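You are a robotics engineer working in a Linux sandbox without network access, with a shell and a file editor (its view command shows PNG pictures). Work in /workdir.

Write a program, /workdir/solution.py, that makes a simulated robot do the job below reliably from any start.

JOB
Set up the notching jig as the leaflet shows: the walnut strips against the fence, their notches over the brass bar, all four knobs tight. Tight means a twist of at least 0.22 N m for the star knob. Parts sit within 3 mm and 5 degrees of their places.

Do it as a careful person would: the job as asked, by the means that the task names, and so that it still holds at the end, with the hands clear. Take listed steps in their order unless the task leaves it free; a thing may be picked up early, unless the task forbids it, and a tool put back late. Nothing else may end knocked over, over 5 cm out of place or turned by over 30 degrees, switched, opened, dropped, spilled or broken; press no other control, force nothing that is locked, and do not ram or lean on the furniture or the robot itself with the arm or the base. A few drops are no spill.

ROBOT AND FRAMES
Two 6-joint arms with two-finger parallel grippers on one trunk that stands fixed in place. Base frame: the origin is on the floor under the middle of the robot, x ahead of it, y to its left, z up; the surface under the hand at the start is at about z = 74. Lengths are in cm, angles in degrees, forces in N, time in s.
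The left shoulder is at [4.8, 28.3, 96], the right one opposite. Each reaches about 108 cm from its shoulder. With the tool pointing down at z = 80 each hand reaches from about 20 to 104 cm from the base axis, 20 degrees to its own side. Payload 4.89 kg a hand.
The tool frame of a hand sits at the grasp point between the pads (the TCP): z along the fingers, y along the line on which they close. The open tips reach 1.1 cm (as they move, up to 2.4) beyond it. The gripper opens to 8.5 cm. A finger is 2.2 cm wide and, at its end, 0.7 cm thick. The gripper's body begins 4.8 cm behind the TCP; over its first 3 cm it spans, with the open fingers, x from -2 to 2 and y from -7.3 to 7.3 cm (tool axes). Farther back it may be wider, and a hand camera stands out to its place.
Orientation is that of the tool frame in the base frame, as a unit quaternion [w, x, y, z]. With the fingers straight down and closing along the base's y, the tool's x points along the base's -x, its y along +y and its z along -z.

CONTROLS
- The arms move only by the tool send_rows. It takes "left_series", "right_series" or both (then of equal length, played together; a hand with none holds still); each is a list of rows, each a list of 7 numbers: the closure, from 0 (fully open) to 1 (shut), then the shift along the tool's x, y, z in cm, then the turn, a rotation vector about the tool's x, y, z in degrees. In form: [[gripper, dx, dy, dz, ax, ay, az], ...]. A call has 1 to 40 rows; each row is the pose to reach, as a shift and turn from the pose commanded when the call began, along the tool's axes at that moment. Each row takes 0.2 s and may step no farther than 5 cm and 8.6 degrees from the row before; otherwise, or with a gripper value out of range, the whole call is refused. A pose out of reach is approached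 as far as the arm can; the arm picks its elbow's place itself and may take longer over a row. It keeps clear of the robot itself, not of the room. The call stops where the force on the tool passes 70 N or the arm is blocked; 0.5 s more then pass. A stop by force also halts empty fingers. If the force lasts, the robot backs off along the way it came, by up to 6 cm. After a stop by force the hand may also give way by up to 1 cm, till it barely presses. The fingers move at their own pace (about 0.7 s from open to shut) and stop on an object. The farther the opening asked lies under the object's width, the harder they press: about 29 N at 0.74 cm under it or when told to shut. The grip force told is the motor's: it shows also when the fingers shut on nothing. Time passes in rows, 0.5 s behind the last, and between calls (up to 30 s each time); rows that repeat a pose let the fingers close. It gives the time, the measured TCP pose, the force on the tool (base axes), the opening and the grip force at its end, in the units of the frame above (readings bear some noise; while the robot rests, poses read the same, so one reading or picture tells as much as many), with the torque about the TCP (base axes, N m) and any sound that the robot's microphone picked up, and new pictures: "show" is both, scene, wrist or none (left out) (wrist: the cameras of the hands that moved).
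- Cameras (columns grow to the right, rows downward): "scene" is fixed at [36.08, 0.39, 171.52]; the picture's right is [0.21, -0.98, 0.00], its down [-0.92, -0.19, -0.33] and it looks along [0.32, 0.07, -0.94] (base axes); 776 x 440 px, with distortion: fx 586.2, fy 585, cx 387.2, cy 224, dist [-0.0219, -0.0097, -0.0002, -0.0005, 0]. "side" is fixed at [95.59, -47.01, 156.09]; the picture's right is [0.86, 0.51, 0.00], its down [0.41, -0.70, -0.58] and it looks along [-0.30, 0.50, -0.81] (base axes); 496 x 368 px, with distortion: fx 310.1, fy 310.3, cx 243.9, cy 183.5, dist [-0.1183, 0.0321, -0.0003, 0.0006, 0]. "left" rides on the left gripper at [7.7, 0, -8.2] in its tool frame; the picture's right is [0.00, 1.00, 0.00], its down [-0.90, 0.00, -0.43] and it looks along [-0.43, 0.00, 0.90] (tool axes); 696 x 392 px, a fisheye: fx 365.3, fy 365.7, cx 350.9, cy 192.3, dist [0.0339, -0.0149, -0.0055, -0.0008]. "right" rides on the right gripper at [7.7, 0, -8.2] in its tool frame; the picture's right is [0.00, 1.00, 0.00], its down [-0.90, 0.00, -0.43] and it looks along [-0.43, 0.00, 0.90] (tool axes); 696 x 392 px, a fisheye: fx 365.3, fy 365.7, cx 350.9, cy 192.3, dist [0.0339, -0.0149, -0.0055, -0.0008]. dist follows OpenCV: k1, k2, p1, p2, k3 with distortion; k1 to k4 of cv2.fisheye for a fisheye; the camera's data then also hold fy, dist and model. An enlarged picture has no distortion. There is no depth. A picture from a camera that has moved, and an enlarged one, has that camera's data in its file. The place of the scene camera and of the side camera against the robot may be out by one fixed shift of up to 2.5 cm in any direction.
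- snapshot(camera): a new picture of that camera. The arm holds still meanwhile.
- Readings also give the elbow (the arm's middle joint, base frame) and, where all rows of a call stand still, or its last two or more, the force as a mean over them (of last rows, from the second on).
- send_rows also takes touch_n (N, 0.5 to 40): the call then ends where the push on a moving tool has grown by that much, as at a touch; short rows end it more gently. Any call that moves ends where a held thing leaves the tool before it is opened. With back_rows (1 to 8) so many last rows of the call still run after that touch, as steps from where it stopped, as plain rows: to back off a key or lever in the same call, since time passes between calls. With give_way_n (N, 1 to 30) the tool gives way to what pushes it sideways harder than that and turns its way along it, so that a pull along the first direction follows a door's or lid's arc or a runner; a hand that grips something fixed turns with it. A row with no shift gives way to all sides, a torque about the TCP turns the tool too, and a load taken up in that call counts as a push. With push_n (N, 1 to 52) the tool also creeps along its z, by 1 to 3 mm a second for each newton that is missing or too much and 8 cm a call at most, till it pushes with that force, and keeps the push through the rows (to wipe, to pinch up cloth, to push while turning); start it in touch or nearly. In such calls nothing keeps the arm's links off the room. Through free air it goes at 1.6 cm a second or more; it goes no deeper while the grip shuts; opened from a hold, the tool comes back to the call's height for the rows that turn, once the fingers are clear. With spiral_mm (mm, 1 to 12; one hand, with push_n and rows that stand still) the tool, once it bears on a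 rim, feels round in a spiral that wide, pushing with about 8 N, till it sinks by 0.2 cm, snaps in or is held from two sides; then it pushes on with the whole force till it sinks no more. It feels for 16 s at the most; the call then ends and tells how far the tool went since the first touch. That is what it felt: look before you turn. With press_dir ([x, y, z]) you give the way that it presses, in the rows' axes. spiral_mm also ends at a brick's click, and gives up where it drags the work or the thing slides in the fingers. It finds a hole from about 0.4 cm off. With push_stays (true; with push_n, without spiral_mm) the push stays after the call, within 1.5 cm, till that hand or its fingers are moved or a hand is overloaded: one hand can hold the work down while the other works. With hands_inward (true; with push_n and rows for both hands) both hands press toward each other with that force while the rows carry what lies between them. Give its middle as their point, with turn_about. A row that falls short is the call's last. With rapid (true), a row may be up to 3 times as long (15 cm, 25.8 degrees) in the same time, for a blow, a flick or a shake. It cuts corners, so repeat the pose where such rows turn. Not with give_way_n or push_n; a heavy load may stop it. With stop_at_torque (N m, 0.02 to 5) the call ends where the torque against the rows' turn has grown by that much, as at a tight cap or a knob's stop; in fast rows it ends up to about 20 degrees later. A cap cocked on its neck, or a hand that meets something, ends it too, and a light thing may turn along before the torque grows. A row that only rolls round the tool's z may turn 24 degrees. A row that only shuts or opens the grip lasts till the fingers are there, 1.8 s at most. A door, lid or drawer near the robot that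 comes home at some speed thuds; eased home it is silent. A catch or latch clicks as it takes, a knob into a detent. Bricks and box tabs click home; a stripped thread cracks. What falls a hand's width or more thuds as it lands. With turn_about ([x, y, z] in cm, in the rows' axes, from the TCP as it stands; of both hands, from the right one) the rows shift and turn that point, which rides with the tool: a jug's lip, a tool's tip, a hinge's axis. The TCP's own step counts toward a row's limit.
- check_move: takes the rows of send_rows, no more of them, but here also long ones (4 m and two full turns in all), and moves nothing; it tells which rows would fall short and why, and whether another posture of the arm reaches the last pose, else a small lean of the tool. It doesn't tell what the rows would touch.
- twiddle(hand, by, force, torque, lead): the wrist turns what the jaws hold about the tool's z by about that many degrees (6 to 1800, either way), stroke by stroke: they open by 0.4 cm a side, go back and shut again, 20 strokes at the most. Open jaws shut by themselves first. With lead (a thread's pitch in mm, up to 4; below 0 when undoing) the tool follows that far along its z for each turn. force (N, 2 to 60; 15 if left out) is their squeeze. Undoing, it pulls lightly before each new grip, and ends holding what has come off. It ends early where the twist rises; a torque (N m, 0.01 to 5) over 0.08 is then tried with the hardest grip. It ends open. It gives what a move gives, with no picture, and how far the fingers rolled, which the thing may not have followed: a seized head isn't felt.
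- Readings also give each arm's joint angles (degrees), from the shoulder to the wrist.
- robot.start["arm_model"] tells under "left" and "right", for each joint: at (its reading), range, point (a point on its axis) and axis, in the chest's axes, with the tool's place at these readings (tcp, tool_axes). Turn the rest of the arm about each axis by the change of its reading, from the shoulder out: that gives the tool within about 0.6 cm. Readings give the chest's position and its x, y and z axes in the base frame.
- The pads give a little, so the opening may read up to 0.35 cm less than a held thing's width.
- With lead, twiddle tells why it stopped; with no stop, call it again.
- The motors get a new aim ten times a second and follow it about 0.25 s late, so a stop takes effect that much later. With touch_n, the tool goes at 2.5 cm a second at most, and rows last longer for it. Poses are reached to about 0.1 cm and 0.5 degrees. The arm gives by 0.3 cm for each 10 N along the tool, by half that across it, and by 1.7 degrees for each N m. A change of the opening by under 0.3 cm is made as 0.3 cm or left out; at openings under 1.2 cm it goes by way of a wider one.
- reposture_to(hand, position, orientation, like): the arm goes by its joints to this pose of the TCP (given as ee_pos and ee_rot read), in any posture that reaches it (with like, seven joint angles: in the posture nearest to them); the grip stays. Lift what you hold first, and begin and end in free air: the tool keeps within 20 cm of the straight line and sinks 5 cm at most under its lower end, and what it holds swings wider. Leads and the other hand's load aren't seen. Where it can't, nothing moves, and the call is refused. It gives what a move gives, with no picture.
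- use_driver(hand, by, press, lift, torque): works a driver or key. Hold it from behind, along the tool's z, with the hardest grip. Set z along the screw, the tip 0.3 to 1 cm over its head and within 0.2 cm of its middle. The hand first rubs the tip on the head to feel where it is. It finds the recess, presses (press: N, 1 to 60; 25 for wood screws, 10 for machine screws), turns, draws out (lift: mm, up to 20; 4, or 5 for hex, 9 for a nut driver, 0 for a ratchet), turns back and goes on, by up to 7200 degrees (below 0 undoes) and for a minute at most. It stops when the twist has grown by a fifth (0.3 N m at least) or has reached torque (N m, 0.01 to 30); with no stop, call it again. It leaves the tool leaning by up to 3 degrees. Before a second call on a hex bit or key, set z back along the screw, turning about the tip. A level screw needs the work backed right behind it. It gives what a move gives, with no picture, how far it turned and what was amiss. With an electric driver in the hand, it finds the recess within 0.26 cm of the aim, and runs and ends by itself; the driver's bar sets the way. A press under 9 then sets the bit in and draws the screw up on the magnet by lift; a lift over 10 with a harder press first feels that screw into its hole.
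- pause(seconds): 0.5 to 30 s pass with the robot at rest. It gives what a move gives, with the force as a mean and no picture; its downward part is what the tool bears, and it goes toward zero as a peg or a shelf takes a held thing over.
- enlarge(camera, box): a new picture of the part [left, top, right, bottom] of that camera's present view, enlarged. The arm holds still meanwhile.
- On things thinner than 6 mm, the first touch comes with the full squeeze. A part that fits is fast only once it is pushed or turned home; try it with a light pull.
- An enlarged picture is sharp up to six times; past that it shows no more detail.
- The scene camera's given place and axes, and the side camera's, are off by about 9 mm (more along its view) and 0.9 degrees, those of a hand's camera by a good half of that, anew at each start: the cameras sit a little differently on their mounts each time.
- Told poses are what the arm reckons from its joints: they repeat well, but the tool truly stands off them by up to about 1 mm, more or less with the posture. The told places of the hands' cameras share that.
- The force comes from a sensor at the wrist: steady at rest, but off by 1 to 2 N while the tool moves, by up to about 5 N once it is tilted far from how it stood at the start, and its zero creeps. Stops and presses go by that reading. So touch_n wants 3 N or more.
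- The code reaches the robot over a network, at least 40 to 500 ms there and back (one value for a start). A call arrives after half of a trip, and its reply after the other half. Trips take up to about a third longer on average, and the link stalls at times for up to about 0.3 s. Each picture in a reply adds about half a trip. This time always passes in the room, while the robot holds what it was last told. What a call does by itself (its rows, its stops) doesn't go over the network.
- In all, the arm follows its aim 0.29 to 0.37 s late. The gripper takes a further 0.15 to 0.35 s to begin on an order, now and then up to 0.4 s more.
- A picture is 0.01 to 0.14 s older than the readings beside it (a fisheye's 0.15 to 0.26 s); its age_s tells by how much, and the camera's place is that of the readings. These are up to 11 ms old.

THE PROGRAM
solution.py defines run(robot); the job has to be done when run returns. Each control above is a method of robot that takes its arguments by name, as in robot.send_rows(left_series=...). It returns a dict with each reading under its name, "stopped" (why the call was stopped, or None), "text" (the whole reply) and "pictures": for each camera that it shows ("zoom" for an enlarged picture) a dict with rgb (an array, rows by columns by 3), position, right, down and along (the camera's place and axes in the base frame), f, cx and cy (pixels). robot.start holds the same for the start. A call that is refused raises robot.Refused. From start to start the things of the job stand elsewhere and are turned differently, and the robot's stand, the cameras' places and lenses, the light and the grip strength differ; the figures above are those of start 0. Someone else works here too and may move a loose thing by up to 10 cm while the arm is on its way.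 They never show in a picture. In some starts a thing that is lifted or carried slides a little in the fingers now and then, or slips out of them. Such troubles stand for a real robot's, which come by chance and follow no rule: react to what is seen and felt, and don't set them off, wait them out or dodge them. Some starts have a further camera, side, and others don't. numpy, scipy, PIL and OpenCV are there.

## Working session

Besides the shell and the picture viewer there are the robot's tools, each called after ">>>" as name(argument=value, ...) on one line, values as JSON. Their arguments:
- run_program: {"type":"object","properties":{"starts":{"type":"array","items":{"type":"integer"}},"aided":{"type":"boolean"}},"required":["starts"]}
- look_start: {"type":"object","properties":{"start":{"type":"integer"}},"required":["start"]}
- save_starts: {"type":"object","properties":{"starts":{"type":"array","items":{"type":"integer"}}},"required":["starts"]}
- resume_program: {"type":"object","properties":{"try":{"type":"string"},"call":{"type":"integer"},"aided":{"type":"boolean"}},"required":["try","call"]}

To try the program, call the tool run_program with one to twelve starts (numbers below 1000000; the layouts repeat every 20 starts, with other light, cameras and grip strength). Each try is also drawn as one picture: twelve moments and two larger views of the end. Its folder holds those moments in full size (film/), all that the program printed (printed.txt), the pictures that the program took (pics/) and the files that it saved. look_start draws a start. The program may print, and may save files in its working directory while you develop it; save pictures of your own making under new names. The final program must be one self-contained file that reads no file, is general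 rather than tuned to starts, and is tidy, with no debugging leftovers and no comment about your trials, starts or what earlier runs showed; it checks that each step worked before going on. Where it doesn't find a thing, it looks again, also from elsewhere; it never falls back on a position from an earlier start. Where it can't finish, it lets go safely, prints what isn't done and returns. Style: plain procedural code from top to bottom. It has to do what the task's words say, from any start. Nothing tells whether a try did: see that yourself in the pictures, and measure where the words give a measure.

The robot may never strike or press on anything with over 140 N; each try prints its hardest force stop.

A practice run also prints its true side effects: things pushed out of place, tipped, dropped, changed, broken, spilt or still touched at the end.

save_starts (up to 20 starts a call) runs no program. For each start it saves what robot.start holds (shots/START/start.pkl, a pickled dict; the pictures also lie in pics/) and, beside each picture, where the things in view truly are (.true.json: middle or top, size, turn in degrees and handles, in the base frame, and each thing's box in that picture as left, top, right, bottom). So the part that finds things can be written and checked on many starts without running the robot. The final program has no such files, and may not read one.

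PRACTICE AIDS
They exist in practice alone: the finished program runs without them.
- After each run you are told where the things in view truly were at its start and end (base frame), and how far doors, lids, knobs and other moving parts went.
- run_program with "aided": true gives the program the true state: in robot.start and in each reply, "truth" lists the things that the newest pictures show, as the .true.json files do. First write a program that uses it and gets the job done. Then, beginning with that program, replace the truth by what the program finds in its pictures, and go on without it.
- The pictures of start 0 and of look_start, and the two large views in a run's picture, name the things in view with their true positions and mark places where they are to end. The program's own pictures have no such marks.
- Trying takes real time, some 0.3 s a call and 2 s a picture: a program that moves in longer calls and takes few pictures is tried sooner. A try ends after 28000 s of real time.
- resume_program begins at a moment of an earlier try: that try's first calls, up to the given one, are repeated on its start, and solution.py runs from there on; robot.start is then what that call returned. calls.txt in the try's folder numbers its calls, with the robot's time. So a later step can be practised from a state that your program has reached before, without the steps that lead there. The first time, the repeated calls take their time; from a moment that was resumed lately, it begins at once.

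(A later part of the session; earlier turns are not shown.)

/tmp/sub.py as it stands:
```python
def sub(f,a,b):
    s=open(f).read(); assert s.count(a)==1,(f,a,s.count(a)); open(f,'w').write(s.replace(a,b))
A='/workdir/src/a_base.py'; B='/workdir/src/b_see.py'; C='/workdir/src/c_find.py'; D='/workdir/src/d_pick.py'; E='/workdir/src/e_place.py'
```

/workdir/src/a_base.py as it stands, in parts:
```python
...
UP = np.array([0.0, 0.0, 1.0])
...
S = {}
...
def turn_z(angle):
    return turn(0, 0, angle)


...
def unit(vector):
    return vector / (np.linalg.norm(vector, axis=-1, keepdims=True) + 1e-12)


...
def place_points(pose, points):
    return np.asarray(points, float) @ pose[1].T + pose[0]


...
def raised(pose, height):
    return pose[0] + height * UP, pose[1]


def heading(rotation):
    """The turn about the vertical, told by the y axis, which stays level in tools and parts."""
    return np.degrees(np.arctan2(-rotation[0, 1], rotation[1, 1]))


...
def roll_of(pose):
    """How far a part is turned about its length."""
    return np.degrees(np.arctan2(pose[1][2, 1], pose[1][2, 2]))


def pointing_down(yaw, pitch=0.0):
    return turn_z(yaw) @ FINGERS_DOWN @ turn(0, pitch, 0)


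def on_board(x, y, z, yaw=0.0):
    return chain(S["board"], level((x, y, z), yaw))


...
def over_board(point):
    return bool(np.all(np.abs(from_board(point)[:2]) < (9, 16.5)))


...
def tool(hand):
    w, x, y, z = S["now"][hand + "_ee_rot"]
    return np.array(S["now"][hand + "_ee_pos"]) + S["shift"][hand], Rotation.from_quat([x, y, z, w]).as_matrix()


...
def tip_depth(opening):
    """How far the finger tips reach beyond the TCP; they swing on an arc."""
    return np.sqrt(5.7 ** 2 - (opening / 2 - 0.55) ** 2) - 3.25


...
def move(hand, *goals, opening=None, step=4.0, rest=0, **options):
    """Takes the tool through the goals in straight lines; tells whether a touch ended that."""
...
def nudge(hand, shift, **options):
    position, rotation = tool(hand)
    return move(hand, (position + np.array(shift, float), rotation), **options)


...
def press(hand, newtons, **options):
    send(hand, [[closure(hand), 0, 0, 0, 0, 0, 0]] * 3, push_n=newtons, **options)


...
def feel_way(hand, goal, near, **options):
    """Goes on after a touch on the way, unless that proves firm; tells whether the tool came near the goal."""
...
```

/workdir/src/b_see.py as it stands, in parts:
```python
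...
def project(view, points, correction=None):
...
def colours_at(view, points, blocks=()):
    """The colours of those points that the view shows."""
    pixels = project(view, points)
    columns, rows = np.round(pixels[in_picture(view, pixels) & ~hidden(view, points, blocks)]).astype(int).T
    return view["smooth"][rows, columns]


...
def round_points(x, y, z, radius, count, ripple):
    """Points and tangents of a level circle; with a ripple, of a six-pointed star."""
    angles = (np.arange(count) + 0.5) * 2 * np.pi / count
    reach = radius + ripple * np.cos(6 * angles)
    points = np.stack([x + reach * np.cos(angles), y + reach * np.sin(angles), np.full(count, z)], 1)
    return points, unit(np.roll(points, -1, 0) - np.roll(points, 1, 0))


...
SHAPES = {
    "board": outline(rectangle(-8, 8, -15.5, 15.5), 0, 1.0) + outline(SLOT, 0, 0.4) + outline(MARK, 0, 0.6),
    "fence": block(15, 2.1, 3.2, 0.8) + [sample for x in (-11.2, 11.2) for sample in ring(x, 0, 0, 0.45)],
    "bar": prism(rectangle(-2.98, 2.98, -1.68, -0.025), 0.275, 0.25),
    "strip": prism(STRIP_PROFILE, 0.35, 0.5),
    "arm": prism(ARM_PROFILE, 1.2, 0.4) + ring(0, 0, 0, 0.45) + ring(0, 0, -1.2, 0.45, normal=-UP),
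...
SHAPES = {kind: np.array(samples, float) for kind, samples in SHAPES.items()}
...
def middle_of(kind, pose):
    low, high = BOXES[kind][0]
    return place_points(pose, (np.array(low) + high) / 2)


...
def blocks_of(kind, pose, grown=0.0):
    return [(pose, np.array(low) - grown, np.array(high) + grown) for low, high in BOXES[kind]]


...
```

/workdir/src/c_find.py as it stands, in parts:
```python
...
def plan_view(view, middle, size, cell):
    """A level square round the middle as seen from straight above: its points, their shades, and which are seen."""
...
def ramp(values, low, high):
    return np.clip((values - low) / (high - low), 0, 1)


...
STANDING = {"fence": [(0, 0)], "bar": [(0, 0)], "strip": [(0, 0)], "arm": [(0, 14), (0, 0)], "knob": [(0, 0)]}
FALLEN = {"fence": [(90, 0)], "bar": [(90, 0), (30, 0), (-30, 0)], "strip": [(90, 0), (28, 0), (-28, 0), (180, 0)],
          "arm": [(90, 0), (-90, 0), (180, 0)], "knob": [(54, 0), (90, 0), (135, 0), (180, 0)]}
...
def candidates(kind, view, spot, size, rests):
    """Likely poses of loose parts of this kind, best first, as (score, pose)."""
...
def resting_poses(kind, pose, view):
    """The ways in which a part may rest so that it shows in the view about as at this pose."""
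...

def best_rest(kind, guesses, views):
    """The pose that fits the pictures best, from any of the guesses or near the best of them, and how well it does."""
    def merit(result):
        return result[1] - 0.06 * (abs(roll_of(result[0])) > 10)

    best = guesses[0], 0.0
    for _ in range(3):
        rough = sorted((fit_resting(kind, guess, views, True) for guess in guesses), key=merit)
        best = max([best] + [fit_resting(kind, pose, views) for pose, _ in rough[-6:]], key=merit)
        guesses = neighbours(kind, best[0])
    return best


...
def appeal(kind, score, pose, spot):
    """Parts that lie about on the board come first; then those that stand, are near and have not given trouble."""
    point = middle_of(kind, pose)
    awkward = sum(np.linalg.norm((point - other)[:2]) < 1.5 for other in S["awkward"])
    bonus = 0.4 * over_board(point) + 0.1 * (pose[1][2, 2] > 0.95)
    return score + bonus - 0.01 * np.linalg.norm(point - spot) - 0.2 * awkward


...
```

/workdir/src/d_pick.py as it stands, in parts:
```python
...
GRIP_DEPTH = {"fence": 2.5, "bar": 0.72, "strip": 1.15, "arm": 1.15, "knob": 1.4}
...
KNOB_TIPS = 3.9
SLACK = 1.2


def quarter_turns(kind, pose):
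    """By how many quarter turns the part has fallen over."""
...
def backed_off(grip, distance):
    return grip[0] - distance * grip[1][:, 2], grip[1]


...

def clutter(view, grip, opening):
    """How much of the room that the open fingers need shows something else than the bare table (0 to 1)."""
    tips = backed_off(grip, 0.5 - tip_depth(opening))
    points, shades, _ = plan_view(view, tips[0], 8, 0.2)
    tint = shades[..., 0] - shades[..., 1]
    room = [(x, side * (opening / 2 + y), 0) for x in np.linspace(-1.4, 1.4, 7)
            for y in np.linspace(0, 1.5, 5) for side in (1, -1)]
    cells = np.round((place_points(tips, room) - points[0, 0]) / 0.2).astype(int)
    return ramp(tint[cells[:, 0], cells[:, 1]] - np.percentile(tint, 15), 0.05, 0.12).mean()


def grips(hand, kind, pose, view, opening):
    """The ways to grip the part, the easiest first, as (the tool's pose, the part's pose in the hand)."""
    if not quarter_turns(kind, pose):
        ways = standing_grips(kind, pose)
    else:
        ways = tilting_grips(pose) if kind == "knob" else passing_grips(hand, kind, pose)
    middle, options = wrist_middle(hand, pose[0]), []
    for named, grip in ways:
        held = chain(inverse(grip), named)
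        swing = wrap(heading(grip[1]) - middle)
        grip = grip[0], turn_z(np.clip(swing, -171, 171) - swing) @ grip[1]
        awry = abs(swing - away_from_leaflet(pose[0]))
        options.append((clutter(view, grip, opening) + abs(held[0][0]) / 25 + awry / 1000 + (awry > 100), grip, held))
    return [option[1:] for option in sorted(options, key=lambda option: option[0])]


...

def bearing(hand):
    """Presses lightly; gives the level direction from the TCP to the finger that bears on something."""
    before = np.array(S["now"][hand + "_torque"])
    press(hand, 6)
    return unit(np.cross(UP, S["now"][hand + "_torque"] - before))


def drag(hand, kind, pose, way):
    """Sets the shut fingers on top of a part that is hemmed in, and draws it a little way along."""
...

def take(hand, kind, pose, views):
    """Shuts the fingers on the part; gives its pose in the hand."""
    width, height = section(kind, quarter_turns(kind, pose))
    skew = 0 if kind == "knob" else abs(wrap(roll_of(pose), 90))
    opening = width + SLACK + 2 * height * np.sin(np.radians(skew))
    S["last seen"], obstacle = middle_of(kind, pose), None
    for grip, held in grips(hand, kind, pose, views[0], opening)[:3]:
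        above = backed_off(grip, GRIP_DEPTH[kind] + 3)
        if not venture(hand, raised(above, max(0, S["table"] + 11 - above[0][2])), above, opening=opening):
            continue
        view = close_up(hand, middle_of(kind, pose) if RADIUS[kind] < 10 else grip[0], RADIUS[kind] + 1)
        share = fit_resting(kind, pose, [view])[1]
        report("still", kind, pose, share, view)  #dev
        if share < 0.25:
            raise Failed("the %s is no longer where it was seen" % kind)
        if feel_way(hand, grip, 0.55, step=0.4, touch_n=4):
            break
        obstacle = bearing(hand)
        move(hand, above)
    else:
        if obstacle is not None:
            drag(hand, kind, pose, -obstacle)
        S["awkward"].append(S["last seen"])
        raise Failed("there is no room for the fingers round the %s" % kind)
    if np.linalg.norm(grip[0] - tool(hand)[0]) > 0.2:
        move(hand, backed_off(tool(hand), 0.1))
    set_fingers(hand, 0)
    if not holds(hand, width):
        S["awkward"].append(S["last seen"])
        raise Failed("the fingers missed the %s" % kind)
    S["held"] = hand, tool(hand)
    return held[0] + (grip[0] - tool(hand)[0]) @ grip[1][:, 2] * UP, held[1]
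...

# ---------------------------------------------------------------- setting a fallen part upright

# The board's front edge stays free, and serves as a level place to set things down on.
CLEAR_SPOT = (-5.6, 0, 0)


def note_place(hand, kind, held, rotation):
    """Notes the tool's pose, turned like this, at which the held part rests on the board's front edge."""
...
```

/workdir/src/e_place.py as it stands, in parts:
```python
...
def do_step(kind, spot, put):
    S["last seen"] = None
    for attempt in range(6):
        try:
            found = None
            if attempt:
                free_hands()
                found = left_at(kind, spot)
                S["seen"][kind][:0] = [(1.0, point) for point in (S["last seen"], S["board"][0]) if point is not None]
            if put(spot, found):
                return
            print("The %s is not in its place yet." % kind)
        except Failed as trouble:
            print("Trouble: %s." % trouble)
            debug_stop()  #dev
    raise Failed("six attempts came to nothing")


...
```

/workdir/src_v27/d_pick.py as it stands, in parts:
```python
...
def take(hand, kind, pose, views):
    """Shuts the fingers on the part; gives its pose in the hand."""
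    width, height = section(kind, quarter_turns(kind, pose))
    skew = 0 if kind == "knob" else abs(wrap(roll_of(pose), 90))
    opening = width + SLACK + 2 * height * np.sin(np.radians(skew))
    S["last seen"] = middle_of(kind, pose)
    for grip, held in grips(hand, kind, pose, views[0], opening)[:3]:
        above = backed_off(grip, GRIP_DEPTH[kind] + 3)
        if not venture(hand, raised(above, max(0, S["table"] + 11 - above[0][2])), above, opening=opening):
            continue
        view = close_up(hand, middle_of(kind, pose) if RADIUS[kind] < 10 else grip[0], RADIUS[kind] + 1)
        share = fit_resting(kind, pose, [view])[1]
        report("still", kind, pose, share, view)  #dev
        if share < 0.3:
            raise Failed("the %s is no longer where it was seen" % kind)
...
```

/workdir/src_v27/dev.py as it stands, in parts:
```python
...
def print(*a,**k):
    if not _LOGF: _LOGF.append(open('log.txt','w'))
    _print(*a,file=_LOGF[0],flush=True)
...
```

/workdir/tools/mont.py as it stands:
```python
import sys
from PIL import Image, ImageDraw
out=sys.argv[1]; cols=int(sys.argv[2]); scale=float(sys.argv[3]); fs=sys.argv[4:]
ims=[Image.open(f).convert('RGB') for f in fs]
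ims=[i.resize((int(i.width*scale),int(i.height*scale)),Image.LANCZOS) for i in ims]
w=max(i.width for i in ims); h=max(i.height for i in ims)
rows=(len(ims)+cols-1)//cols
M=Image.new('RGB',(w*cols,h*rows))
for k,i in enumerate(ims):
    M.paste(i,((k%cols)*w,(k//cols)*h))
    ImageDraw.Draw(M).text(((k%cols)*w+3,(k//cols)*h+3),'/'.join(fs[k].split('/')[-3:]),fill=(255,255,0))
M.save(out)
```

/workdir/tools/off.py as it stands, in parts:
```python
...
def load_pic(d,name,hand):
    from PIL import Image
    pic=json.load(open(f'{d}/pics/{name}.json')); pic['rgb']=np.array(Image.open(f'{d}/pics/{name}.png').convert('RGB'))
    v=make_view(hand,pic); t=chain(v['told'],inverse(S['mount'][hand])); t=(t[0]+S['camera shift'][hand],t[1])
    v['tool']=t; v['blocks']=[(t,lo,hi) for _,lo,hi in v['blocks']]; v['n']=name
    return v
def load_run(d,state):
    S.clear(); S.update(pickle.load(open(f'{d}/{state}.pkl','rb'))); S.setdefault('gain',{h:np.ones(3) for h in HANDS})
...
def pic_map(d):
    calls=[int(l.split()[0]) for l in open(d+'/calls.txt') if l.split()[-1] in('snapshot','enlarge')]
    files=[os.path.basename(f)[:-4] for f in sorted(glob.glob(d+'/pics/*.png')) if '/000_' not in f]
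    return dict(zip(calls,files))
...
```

View /tmp/m.png

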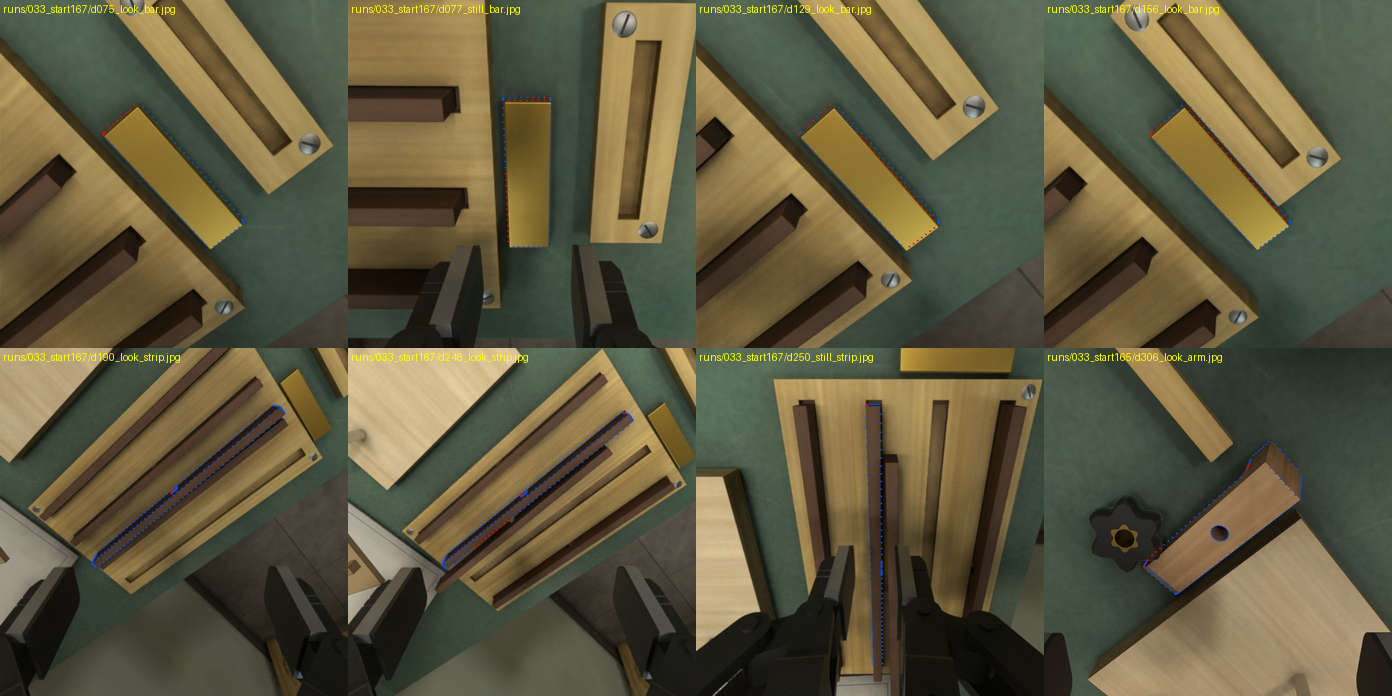

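```bash
cd /workdir; python3 - <<'EOF'
exec(open('/tmp/sub.py').read())
s=open(D).read()
a=s.index('def clutter('); b=s.index('def grips(')
s=s[:a]+'''def clutter(view, points, blocks=()):
    """What share of the points shows something else than the bare table."""
    around = plan_view(view, points.mean(0), 8, 0.2)[1]
    bare = np.percentile(around[..., 0] - around[..., 1], 15)
    shades = np.log(colours_at(view, points, blocks) + 15)
    return ramp(shades[:, 0] - shades[:, 1] - bare, 0.05, 0.12).sum() / len(points)


def finger_room(grip, opening):
    """Points in the room that the open finger tips need."""
    room = [(x, side * (opening / 2 + y), 0) for x in np.linspace(-1.4, 1.4, 7)
            for y in np.linspace(0, 1.5, 5) for side in (1, -1)]
    return place_points(backed_off(grip, 0.5 - tip_depth(opening)), room)


'''+s[b:]
a=s.index('def bearing('); b=s.index('def take(')
s=s[:a]+'''def way_out(kind, pose, view):
    """The level shift that takes a hemmed-in part along a free path to where it has room, or None."""
    middle = middle_of(kind, pose)
    if over_board(middle):
        shift = (on_board(*CLEAR_SPOT)[0] - middle) * (1, 1, 0)
        return unit(shift) * min(6, np.linalg.norm(shift))
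    foot = place_points(pose, SHAPES[kind][:, 0]) * (1, 1, 0) + (S["table"] + 0.5) * UP
    itself, options = blocks_of(kind, pose, 0.3), []
    for shift in [distance * turn_z(heading(pose[1]) + yaw)[:, 0] for distance in (4, 7) for yaw in range(0, 360, 30)]:
        path = clutter(view, np.vstack([foot + share * shift for share in np.linspace(0.2, 1, 5)]), itself)
        room = clutter(view, np.vstack([foot + shift + step for step in round_points(0, 0, 0, 2, 8, 0)[0]]), itself)
        if path < 0.25:
            options.append((2 * path + room + 0.01 * np.linalg.norm(shift), shift))
    return min(options, key=lambda option: option[0])[1] if options else None


def drag_clear(hand, kind, pose, view):
    """Sets the shut fingers on top of a part that is hemmed in, and draws it into the open."""
    shift = way_out(kind, pose, view)
    if shift is None:
        return
    top = np.append(middle_of(kind, pose)[:2], place_points(pose, SHAPES[kind][:, 0])[:, 2].max())
    touching = backed_off((top, pointing_down(heading(tool(hand)[1]))), tip_depth(0))
    move(hand, raised(touching, 3), opening=0, rest=4)
    if move(hand, raised(touching, -1.2), step=0.4, touch_n=3):
        press(hand, 4)
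        nudge(hand, shift, step=0.4, touch_n=12)
        S["last seen"] = S["last seen"] + shift
    nudge(hand, 5 * UP)


'''+s[b:]
open(D,'w').write(s)
sub(D,'''        options.append((clutter(view, grip, opening) + abs(held[0][0]) / 25 + awry / 1000 + (awry > 100), grip, held))''','''        crowded = clutter(view, finger_room(grip, opening))
        options.append((crowded + abs(held[0][0]) / 25 + awry / 1000 + (awry > 100), grip, held))''')
sub(D,'''    S["last seen"], obstacle = middle_of(kind, pose), None
''','''    S["last seen"] = middle_of(kind, pose)
''')
sub(D,'''        if feel_way(hand, grip, 0.55, step=0.4, touch_n=4):
            break
        obstacle = bearing(hand)
        move(hand, above)
    else:
        if obstacle is not None:
            drag(hand, kind, pose, -obstacle)
        S["awkward"].append(S["last seen"])
''','''        if feel_way(hand, grip, min(0.8, GRIP_DEPTH[kind] - 0.25, height - 0.05), step=0.4, touch_n=4):
            break
        move(hand, above)
    else:
        S["awkward"].append(S["last seen"])
        drag_clear(hand, kind, pose, views[0])
''')
sub(D,'''# The board's front edge stays free, and serves as a level place to set things down on.
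CLEAR_SPOT = (-5.6, 0, 0)


''','')
sub(D,'''SLACK = 1.2
''','''SLACK = 1.2
# The board's front edge stays free, and serves as a level place to set things down on.
CLEAR_SPOT = (-5.6, 0, 0)
''')
sub(D,'''# ---------------------------------------------------------------- setting a fallen part upright

''','''# ---------------------------------------------------------------- setting a fallen part upright

''')
sub(C,'''    """Parts that lie about on the board come first; then those that stand, are near and have not given trouble."""
    point = middle_of(kind, pose)
    awkward = sum(np.linalg.norm((point - other)[:2]) < 1.5 for other in S["awkward"])
    bonus = 0.4 * over_board(point) + 0.1 * (pose[1][2, 2] > 0.95)
    return score + bonus - 0.01 * np.linalg.norm(point - spot) - 0.2 * awkward''','''    """Parts that have fallen on the board come first; then those that stand, are near it and gave no trouble."""
    point = middle_of(kind, pose)
    bonus = 0.4 * (over_board(spot) and over_board(point)) + 0.1 * (pose[1][2, 2] > 0.95)
    return min(score, 0.6) + bonus - 0.005 * np.linalg.norm(point - S["board"][0]) - 0.2 * troubles_at(point, 1.0)''')
sub(C,'''def best_rest(kind''','''def troubles_at(point, radius):
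    """How often a part that lay here could not be picked up."""
    return sum(np.linalg.norm((point - other)[:2]) < radius for other in S["awkward"])


def best_rest(kind''')
sub(C,'''        return result[1] - 0.06 * (abs(roll_of(result[0])) > 10)
''','''        pose, share = result
        return share - 0.06 * (abs(roll_of(pose)) > 10) - 0.12 * bool(troubles_at(middle_of(kind, pose), 0.5))
''')
sub(E,'for attempt in range(6):','for attempt in range(8):')
sub(E,'six attempts','eight attempts')
EOF
sed -n '/^# -.*setting a fallen/,+4p' src/d_pick.py
cat > /tmp/w1.py <<'EOF'
import sys
sys.path.insert(0,'/workdir/tools')
from off import *
def case(d,st,n,hand):
    d='/workdir/runs/'+d; load_run(d,st); pm=pic_map(d)
    l=[l for l in open(d+'/log.txt') if l.startswith(f'look #{n} ')][0]
    m=re.match(r'look #\d+ (\w+) \[([^\]]*)\] y(\S+) t\[([^\]]*)\]',l); kind=m.group(1)
    views=[load_pic(d,pm[k],hand) for k in [k for k in pm if k<=n][-3:]]
    p=np.array(m.group(2).split(),float); sp=np.append(p[:2],75)
    opts=[q for _,q in candidates(kind,views[0],sp,13,STANDING[kind]+FALLEN[kind]) if np.linalg.norm((middle_of(kind,q)-p)[:2])<2.5][:5]
    pose,q=best_rest(kind,[r for o in opts for r in resting_poses(kind,o,views[0])],views)
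    t=time.time(); w=way_out(kind,pose,views[0]); print(d[-12:],n,kind,pose[0],round(q,2),w,round(time.time()-t,1))
    im=views[0]['rgb'].copy(); a=project(views[0],middle_of(kind,pose))
    if w is not None: cv2.arrowedLine(im,tuple(np.int32(a)),tuple(np.int32(project(views[0],middle_of(kind,pose)+w))),(255,0,0),2)
    x,y=np.int32(a); cv2.imwrite(f'/tmp/w{n}.png',cv2.getRectSubPix(im,(300,300),(float(x),float(y)))[...,::-1])
    if kind=='strip':
        S['awkward']=[middle_of(kind,pose)]; pose,q=best_rest(kind,[r for o in opts for r in resting_poses(kind,o,views[0])],views); print('  then',pose[0],q)
for n in (75,102,156): case('033_start167','case69',n,'left')
for n in (190,248): case('033_start167','case184',n,'left')
case('033_start165',os.path.basename(sorted(glob.glob('/workdir/runs/033_start165/case*.pkl'))[0])[:-4],306,'right')
case('028_start160','state2',216,'right')
EOF
python3 /tmp/w1.py; python3 tools/mont.py /tmp/m.png 4 1 /tmp/w75.png /tmp/w102.png /tmp/w156.png /tmp/w190.png /tmp/w248.png /tmp/w306.png /tmp/w216.png
```

```text
# ---------------------------------------------------------------- setting a fallen part upright

def note_place(hand, kind, held, rotation):
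    """Notes the tool's pose, turned like this, at which the held part rests on the board's front edge."""
    part = chain((np.zeros(3), rotation), held)
033_start167 75 bar [52.13 25.2  74.22] 0.89 [-0.65  3.95  0.  ] 0.2
033_start167 102 bar [49.05 26.84 74.18] 0.86 [ 0.7  -3.94  0.  ] 0.2
033_start167 156 bar [49.12 25.71 74.22] 0.92 [0.65 3.95 0.  ] 0.2
033_start167 190 strip [64.4  24.77 77.16] 0.92 [4.   0.06 0.  ] 0.2
  then [64.55 25.66 76.72] 0.866077693092902
033_start167 248 strip [64.53 22.05 76.72] 0.82 [-7.   -0.02 -0.  ] 0.2
  then [64.53 22.05 76.72] 0.8234778698885217
033_start165 306 arm [ 71.04 -24.87  76.19] 0.96 [-3.99 -0.33  0.  ] 0.2
028_start160 216 knob [ 70.15 -14.27  76.23] 0.59 [-2.01 -3.46 -0.  ] 0.3
```

View /tmp/m.png

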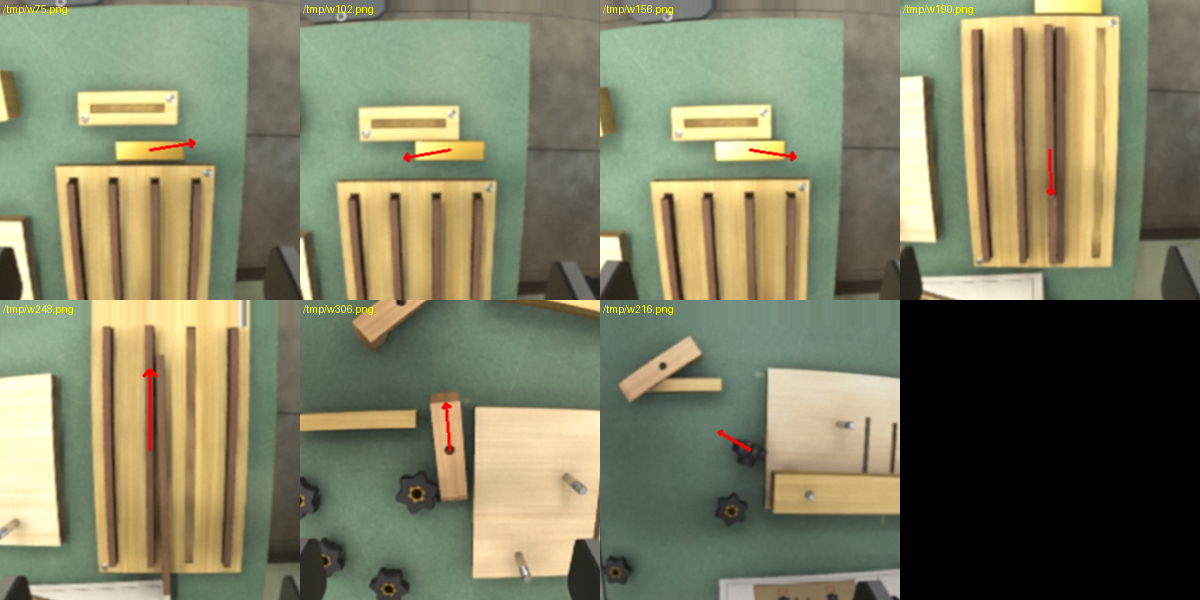

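```bash
cd /workdir; python3 - <<'EOF'
exec(open('/tmp/sub.py').read())
sub(D,'''0.05, 0.12).sum() / len(points)''','''0.05, 0.12).mean() if len(shades) else 0.0''')
sub(D,'''    for shift in [distance * turn_z(heading(pose[1]) + yaw)[:, 0] for distance in (4, 7) for yaw in range(0, 360, 30)]:''','''    along = unit(pose[1][:, 0] * (1, 1, 0))
    for shift in [distance * turn_z(yaw) @ along for distance in (4, 7) for yaw in range(0, 360, 30)]:''')
sub(D,'if path < 0.25:','if path < 0.5:')
sub(C,'''        pose, share = result
        return share - 0.06 * (abs(roll_of(pose)) > 10) - 0.12 * bool(troubles_at(middle_of(kind, pose), 0.5))
''','''        pose, share = result
        if troubles_at(middle_of(kind, pose), 0.5):
            share = min(share, 0.6 + 0.1 * share)
        return share - 0.06 * (abs(roll_of(pose)) > 10)
''')
EOF
python3 /tmp/w1.py
```

```text
033_start167 75 bar [52.13 25.2  74.22] 0.89 [ 0.03 -7.    0.  ] 0.2
033_start167 102 bar [49.05 26.84 74.18] 0.86 [0. 4. 0.] 0.2
033_start167 156 bar [49.12 25.71 74.22] 0.92 [-0.01  4.    0.  ] 0.2
033_start167 190 strip [64.4  24.77 77.16] 0.92 [4.   0.06 0.  ] 0.2
  then [64.53 25.65 76.66] 0.846727318810613
033_start167 248 strip [64.53 22.05 76.72] 0.82 [3.46 2.01 0.  ] 0.2
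  then [63.73 22.04 76.72] 0.6995391730339297
033_start165 306 arm [ 71.04 -24.87  76.19] 0.96 [-6.98 -0.57  0.  ] 0.2
028_start160 216 knob [ 70.15 -14.27  76.23] 0.59 [-1.22 -3.81  0.  ] 0.3
```

```bash
cd /workdir && ls && wc -l src/*.py && cat src/a_base.py
```

```text
__pycache__
lib0.py
log.txt
mk.sh
pics
runs
shots
solution.py
src
src_v17
src_v27
start0
tools
vis.py
  254 src/a_base.py
  314 src/b_see.py
  420 src/c_find.py
  267 src/d_pick.py
   76 src/dev.py
  298 src/e_place.py
   43 src/exp.py
 1672 total
"""Sets up the notching jig: fence, two knobs, brass bar, four strips, two hold-down arms, two knobs.

Lengths are in cm, angles in degrees. A pose is a pair (position, rotation matrix) in the base frame.
"""
import cv2
import numpy as np
from scipy.spatial.transform import Rotation

HANDS = ("left", "right")
OTHER = {"left": "right", "right": "left"}
SIDE = {"left": 1, "right": -1}
UP = np.array([0.0, 0.0, 1.0])
FINGERS_DOWN = np.diag([-1.0, 1.0, -1.0])
FULL_GAP = 8.5
SHOULDER = (4.8, 28.3)

# What the program has learnt so far: readings, camera corrections, where the board and the placed parts are.
S = {}


class Failed(Exception):
    """A step did not work."""


# ---------------------------------------------------------------- geometry

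def turn(*vector):
    return cv2.Rodrigues(np.radians(np.array(vector, float).ravel()))[0]


def turn_z(angle):
    return turn(0, 0, angle)


def turn_vector(rotation):
    return Rotation.from_matrix(rotation).as_rotvec(degrees=True)


def wrap(angle, period=360.0):
    return (angle + period / 2) % period - period / 2


def unit(vector):
    return vector / (np.linalg.norm(vector, axis=-1, keepdims=True) + 1e-12)


def chain(a, b):
    return a[0] + a[1] @ b[0], a[1] @ b[1]


def inverse(a):
    return -a[1].T @ a[0], a[1].T


def place_points(pose, points):
    return np.asarray(points, float) @ pose[1].T + pose[0]


def level(position, yaw=0.0):
    return np.array(position, float), turn_z(yaw)


def raised(pose, height):
    return pose[0] + height * UP, pose[1]


def heading(rotation):
    """The turn about the vertical, told by the y axis, which stays level in tools and parts."""
    return np.degrees(np.arctan2(-rotation[0, 1], rotation[1, 1]))


def lean(rotation):
    return np.degrees(np.arccos(np.clip(abs(rotation[2, 2]), 0, 1)))


def roll_of(pose):
    """How far a part is turned about its length."""
    return np.degrees(np.arctan2(pose[1][2, 1], pose[1][2, 2]))


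def pointing_down(yaw, pitch=0.0):
    return turn_z(yaw) @ FINGERS_DOWN @ turn(0, pitch, 0)


def on_board(x, y, z, yaw=0.0):
    return chain(S["board"], level((x, y, z), yaw))


def from_board(point):
    return place_points(inverse(S["board"]), point)


def over_board(point):
    return bool(np.all(np.abs(from_board(point)[:2]) < (9, 16.5)))


# ---------------------------------------------------------------- moving

def call(name, **arguments):
    try:
        reply = getattr(S["robot"], name)(**arguments)
    except S["robot"].Refused as refusal:
        raise Failed("the robot refused a call: %s" % refusal)
    S["now"].update({key: value for key, value in reply.items() if key.startswith(HANDS)})
    return reply


def tool(hand):
    w, x, y, z = S["now"][hand + "_ee_rot"]
    return np.array(S["now"][hand + "_ee_pos"]) + S["shift"][hand], Rotation.from_quat([x, y, z, w]).as_matrix()


def gap(hand):
    return S["now"][hand + "_finger_gap"]


def force(hand):
    return np.array(S["now"][hand + "_contact_force"], float)


def twist(hand):
    """The torque (N m) against a clockwise turn of the tool, as seen from above."""
    return S["now"][hand + "_torque"][2]


def tip_depth(opening):
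    """How far the finger tips reach beyond the TCP; they swing on an arc."""
    return np.sqrt(5.7 ** 2 - (opening / 2 - 0.55) ** 2) - 3.25


def wrist_middle(hand, position):
    """The tool's heading at which the wrist is in the middle of its range: straight away from the shoulder."""
    return np.degrees(np.arctan2(position[1] - SHOULDER[1] * SIDE[hand], position[0] - SHOULDER[0]))


def wrist_yaw(hand, pose):
    """The heading, counted so that it lies within the range that the wrist can turn through."""
    middle = wrist_middle(hand, pose[0])
    return middle + wrap(heading(pose[1]) - middle)


def rows_to(hand, start, goals, step):
    """Poses from start through the goals, in steps that one row may take."""
    poses = []
    for goal in goals:
        yaw0, yaw1 = wrist_yaw(hand, start), wrist_yaw(hand, goal)
        rest = turn_z(-yaw0) @ start[1]
        tilt = turn_vector(rest.T @ turn_z(-yaw1) @ goal[1])
        count = int(max(np.linalg.norm(goal[0] - start[0]) / step, (abs(yaw1 - yaw0) + np.linalg.norm(tilt)) / 8)) + 1
        for share in np.arange(1, count + 1) / count:
            poses.append((start[0] + share * (goal[0] - start[0]),
                          turn_z(yaw0 + share * (yaw1 - yaw0)) @ rest @ turn(share * tilt)))
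        start = goal
    return poses


def closure(hand, opening=None):
    if opening is not None:
        S["closure"][hand] = float(np.clip(1 - opening / FULL_GAP, 0, 1))
    return S["closure"][hand]


def send(hand, rows, **options):
    """Runs the rows; tells whether they ended at the touch or the twist that the options ask for."""
    why = call("send_rows", **{hand + "_series": rows}, **options)["stopped"]
    if why and ("left the tool" in why or not ("asked" in why or "spiral_mm" in options)):
        raise Failed("the %s hand was stopped: %s" % (hand, why))
    return bool(why)


def move(hand, *goals, opening=None, step=4.0, rest=0, **options):
    """Takes the tool through the goals in straight lines; tells whether a touch ended that."""
    poses = rows_to(hand, tool(hand), goals or [tool(hand)], step)
    poses += [poses[-1]] * rest
    while poses:
        start, rows = inverse(tool(hand)), []
        while poses and len(rows) < 40:
            shift, rotation = chain(start, poses[0])
            if rows and np.linalg.norm(turn_vector(rotation)) > 168:
                break
            rows.append([closure(hand, opening), *map(float, shift), *map(float, turn_vector(rotation))])
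            poses.pop(0)
        if send(hand, rows, **options):
            return True
        if poses:
            poses = rows_to(hand, tool(hand), poses[:1], step) + poses[1:]
    return False


def nudge(hand, shift, **options):
    position, rotation = tool(hand)
    return move(hand, (position + np.array(shift, float), rotation), **options)


def set_fingers(hand, opening):
    move(hand, opening=opening, rest=1)


def press(hand, newtons, **options):
    send(hand, [[closure(hand), 0, 0, 0, 0, 0, 0]] * 3, push_n=newtons, **options)


def rolling(hand, angle, step=22, sink=0.0):
    """Rows that turn the tool about its own axis, clockwise as seen from above."""
    count = int(np.ceil(abs(angle) / step))
    return [[closure(hand), 0, 0, sink * k / count, 0, 0, angle * k / count] for k in range(1, count + 1)]


def travel(hand, goal, height, **options):
    """Rises to the height, crosses over in front of the leaflet, which stands behind the board, and comes down."""
    way = [raised(pose, max(0, height - pose[0][2])) for pose in (tool(hand), goal)]
    if S["board"] and np.linalg.norm(way[1][0] - way[0][0]) > 15:
        way[1:1] = [(position - max(0, from_board(position)[0] - 8) * S["board"][1][:, 0], rotation)
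                    for position, rotation in way]
    way = [tool(hand), *way, goal]
    steps = [pose for before, pose in zip(way, way[1:]) if np.linalg.norm(pose[0] - before[0]) > 0.5]
    move(hand, *steps[:-1], goal, **options)


def feel_way(hand, goal, near, **options):
    """Goes on after a touch on the way, unless that proves firm; tells whether the tool came near the goal."""
    left = np.inf
    while move(hand, goal, **options):
        before, left = left, np.linalg.norm(goal[0] - tool(hand)[0])
        if left < near or left > before - 0.25:
            return left < near
    return True


def venture(hand, *goals, **options):
    """Moves slowly among things that may be in the way, and rises again at a touch; tells whether it got there."""
    if move(hand, *goals, step=1.5, rest=2, touch_n=8, **options):
        nudge(hand, 5 * UP, rest=2)
        return False
    return True


def away_from_leaflet(point):
    """The heading at which a hand over this point has its camera clear of the leaflet."""
    x, y, _ = from_board(point)
    return -np.sign(y) * np.clip(6 * (x - 3), 0, 60)


def park(hand):
    spot = np.array([50.0, 46.0 * SIDE[hand], S["table"] + 30])
    if np.linalg.norm(tool(hand)[0] - spot) > 2:
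        travel(hand, (spot, pointing_down(0)), S["table"] + 16)


def hand_for(point):
    """The hand on the point's side of the board; the other one gets out of its way."""
    hand = "left" if point[1] > S["board"][0][1] + 5 else "right"
    park(OTHER[hand])
    return hand
```

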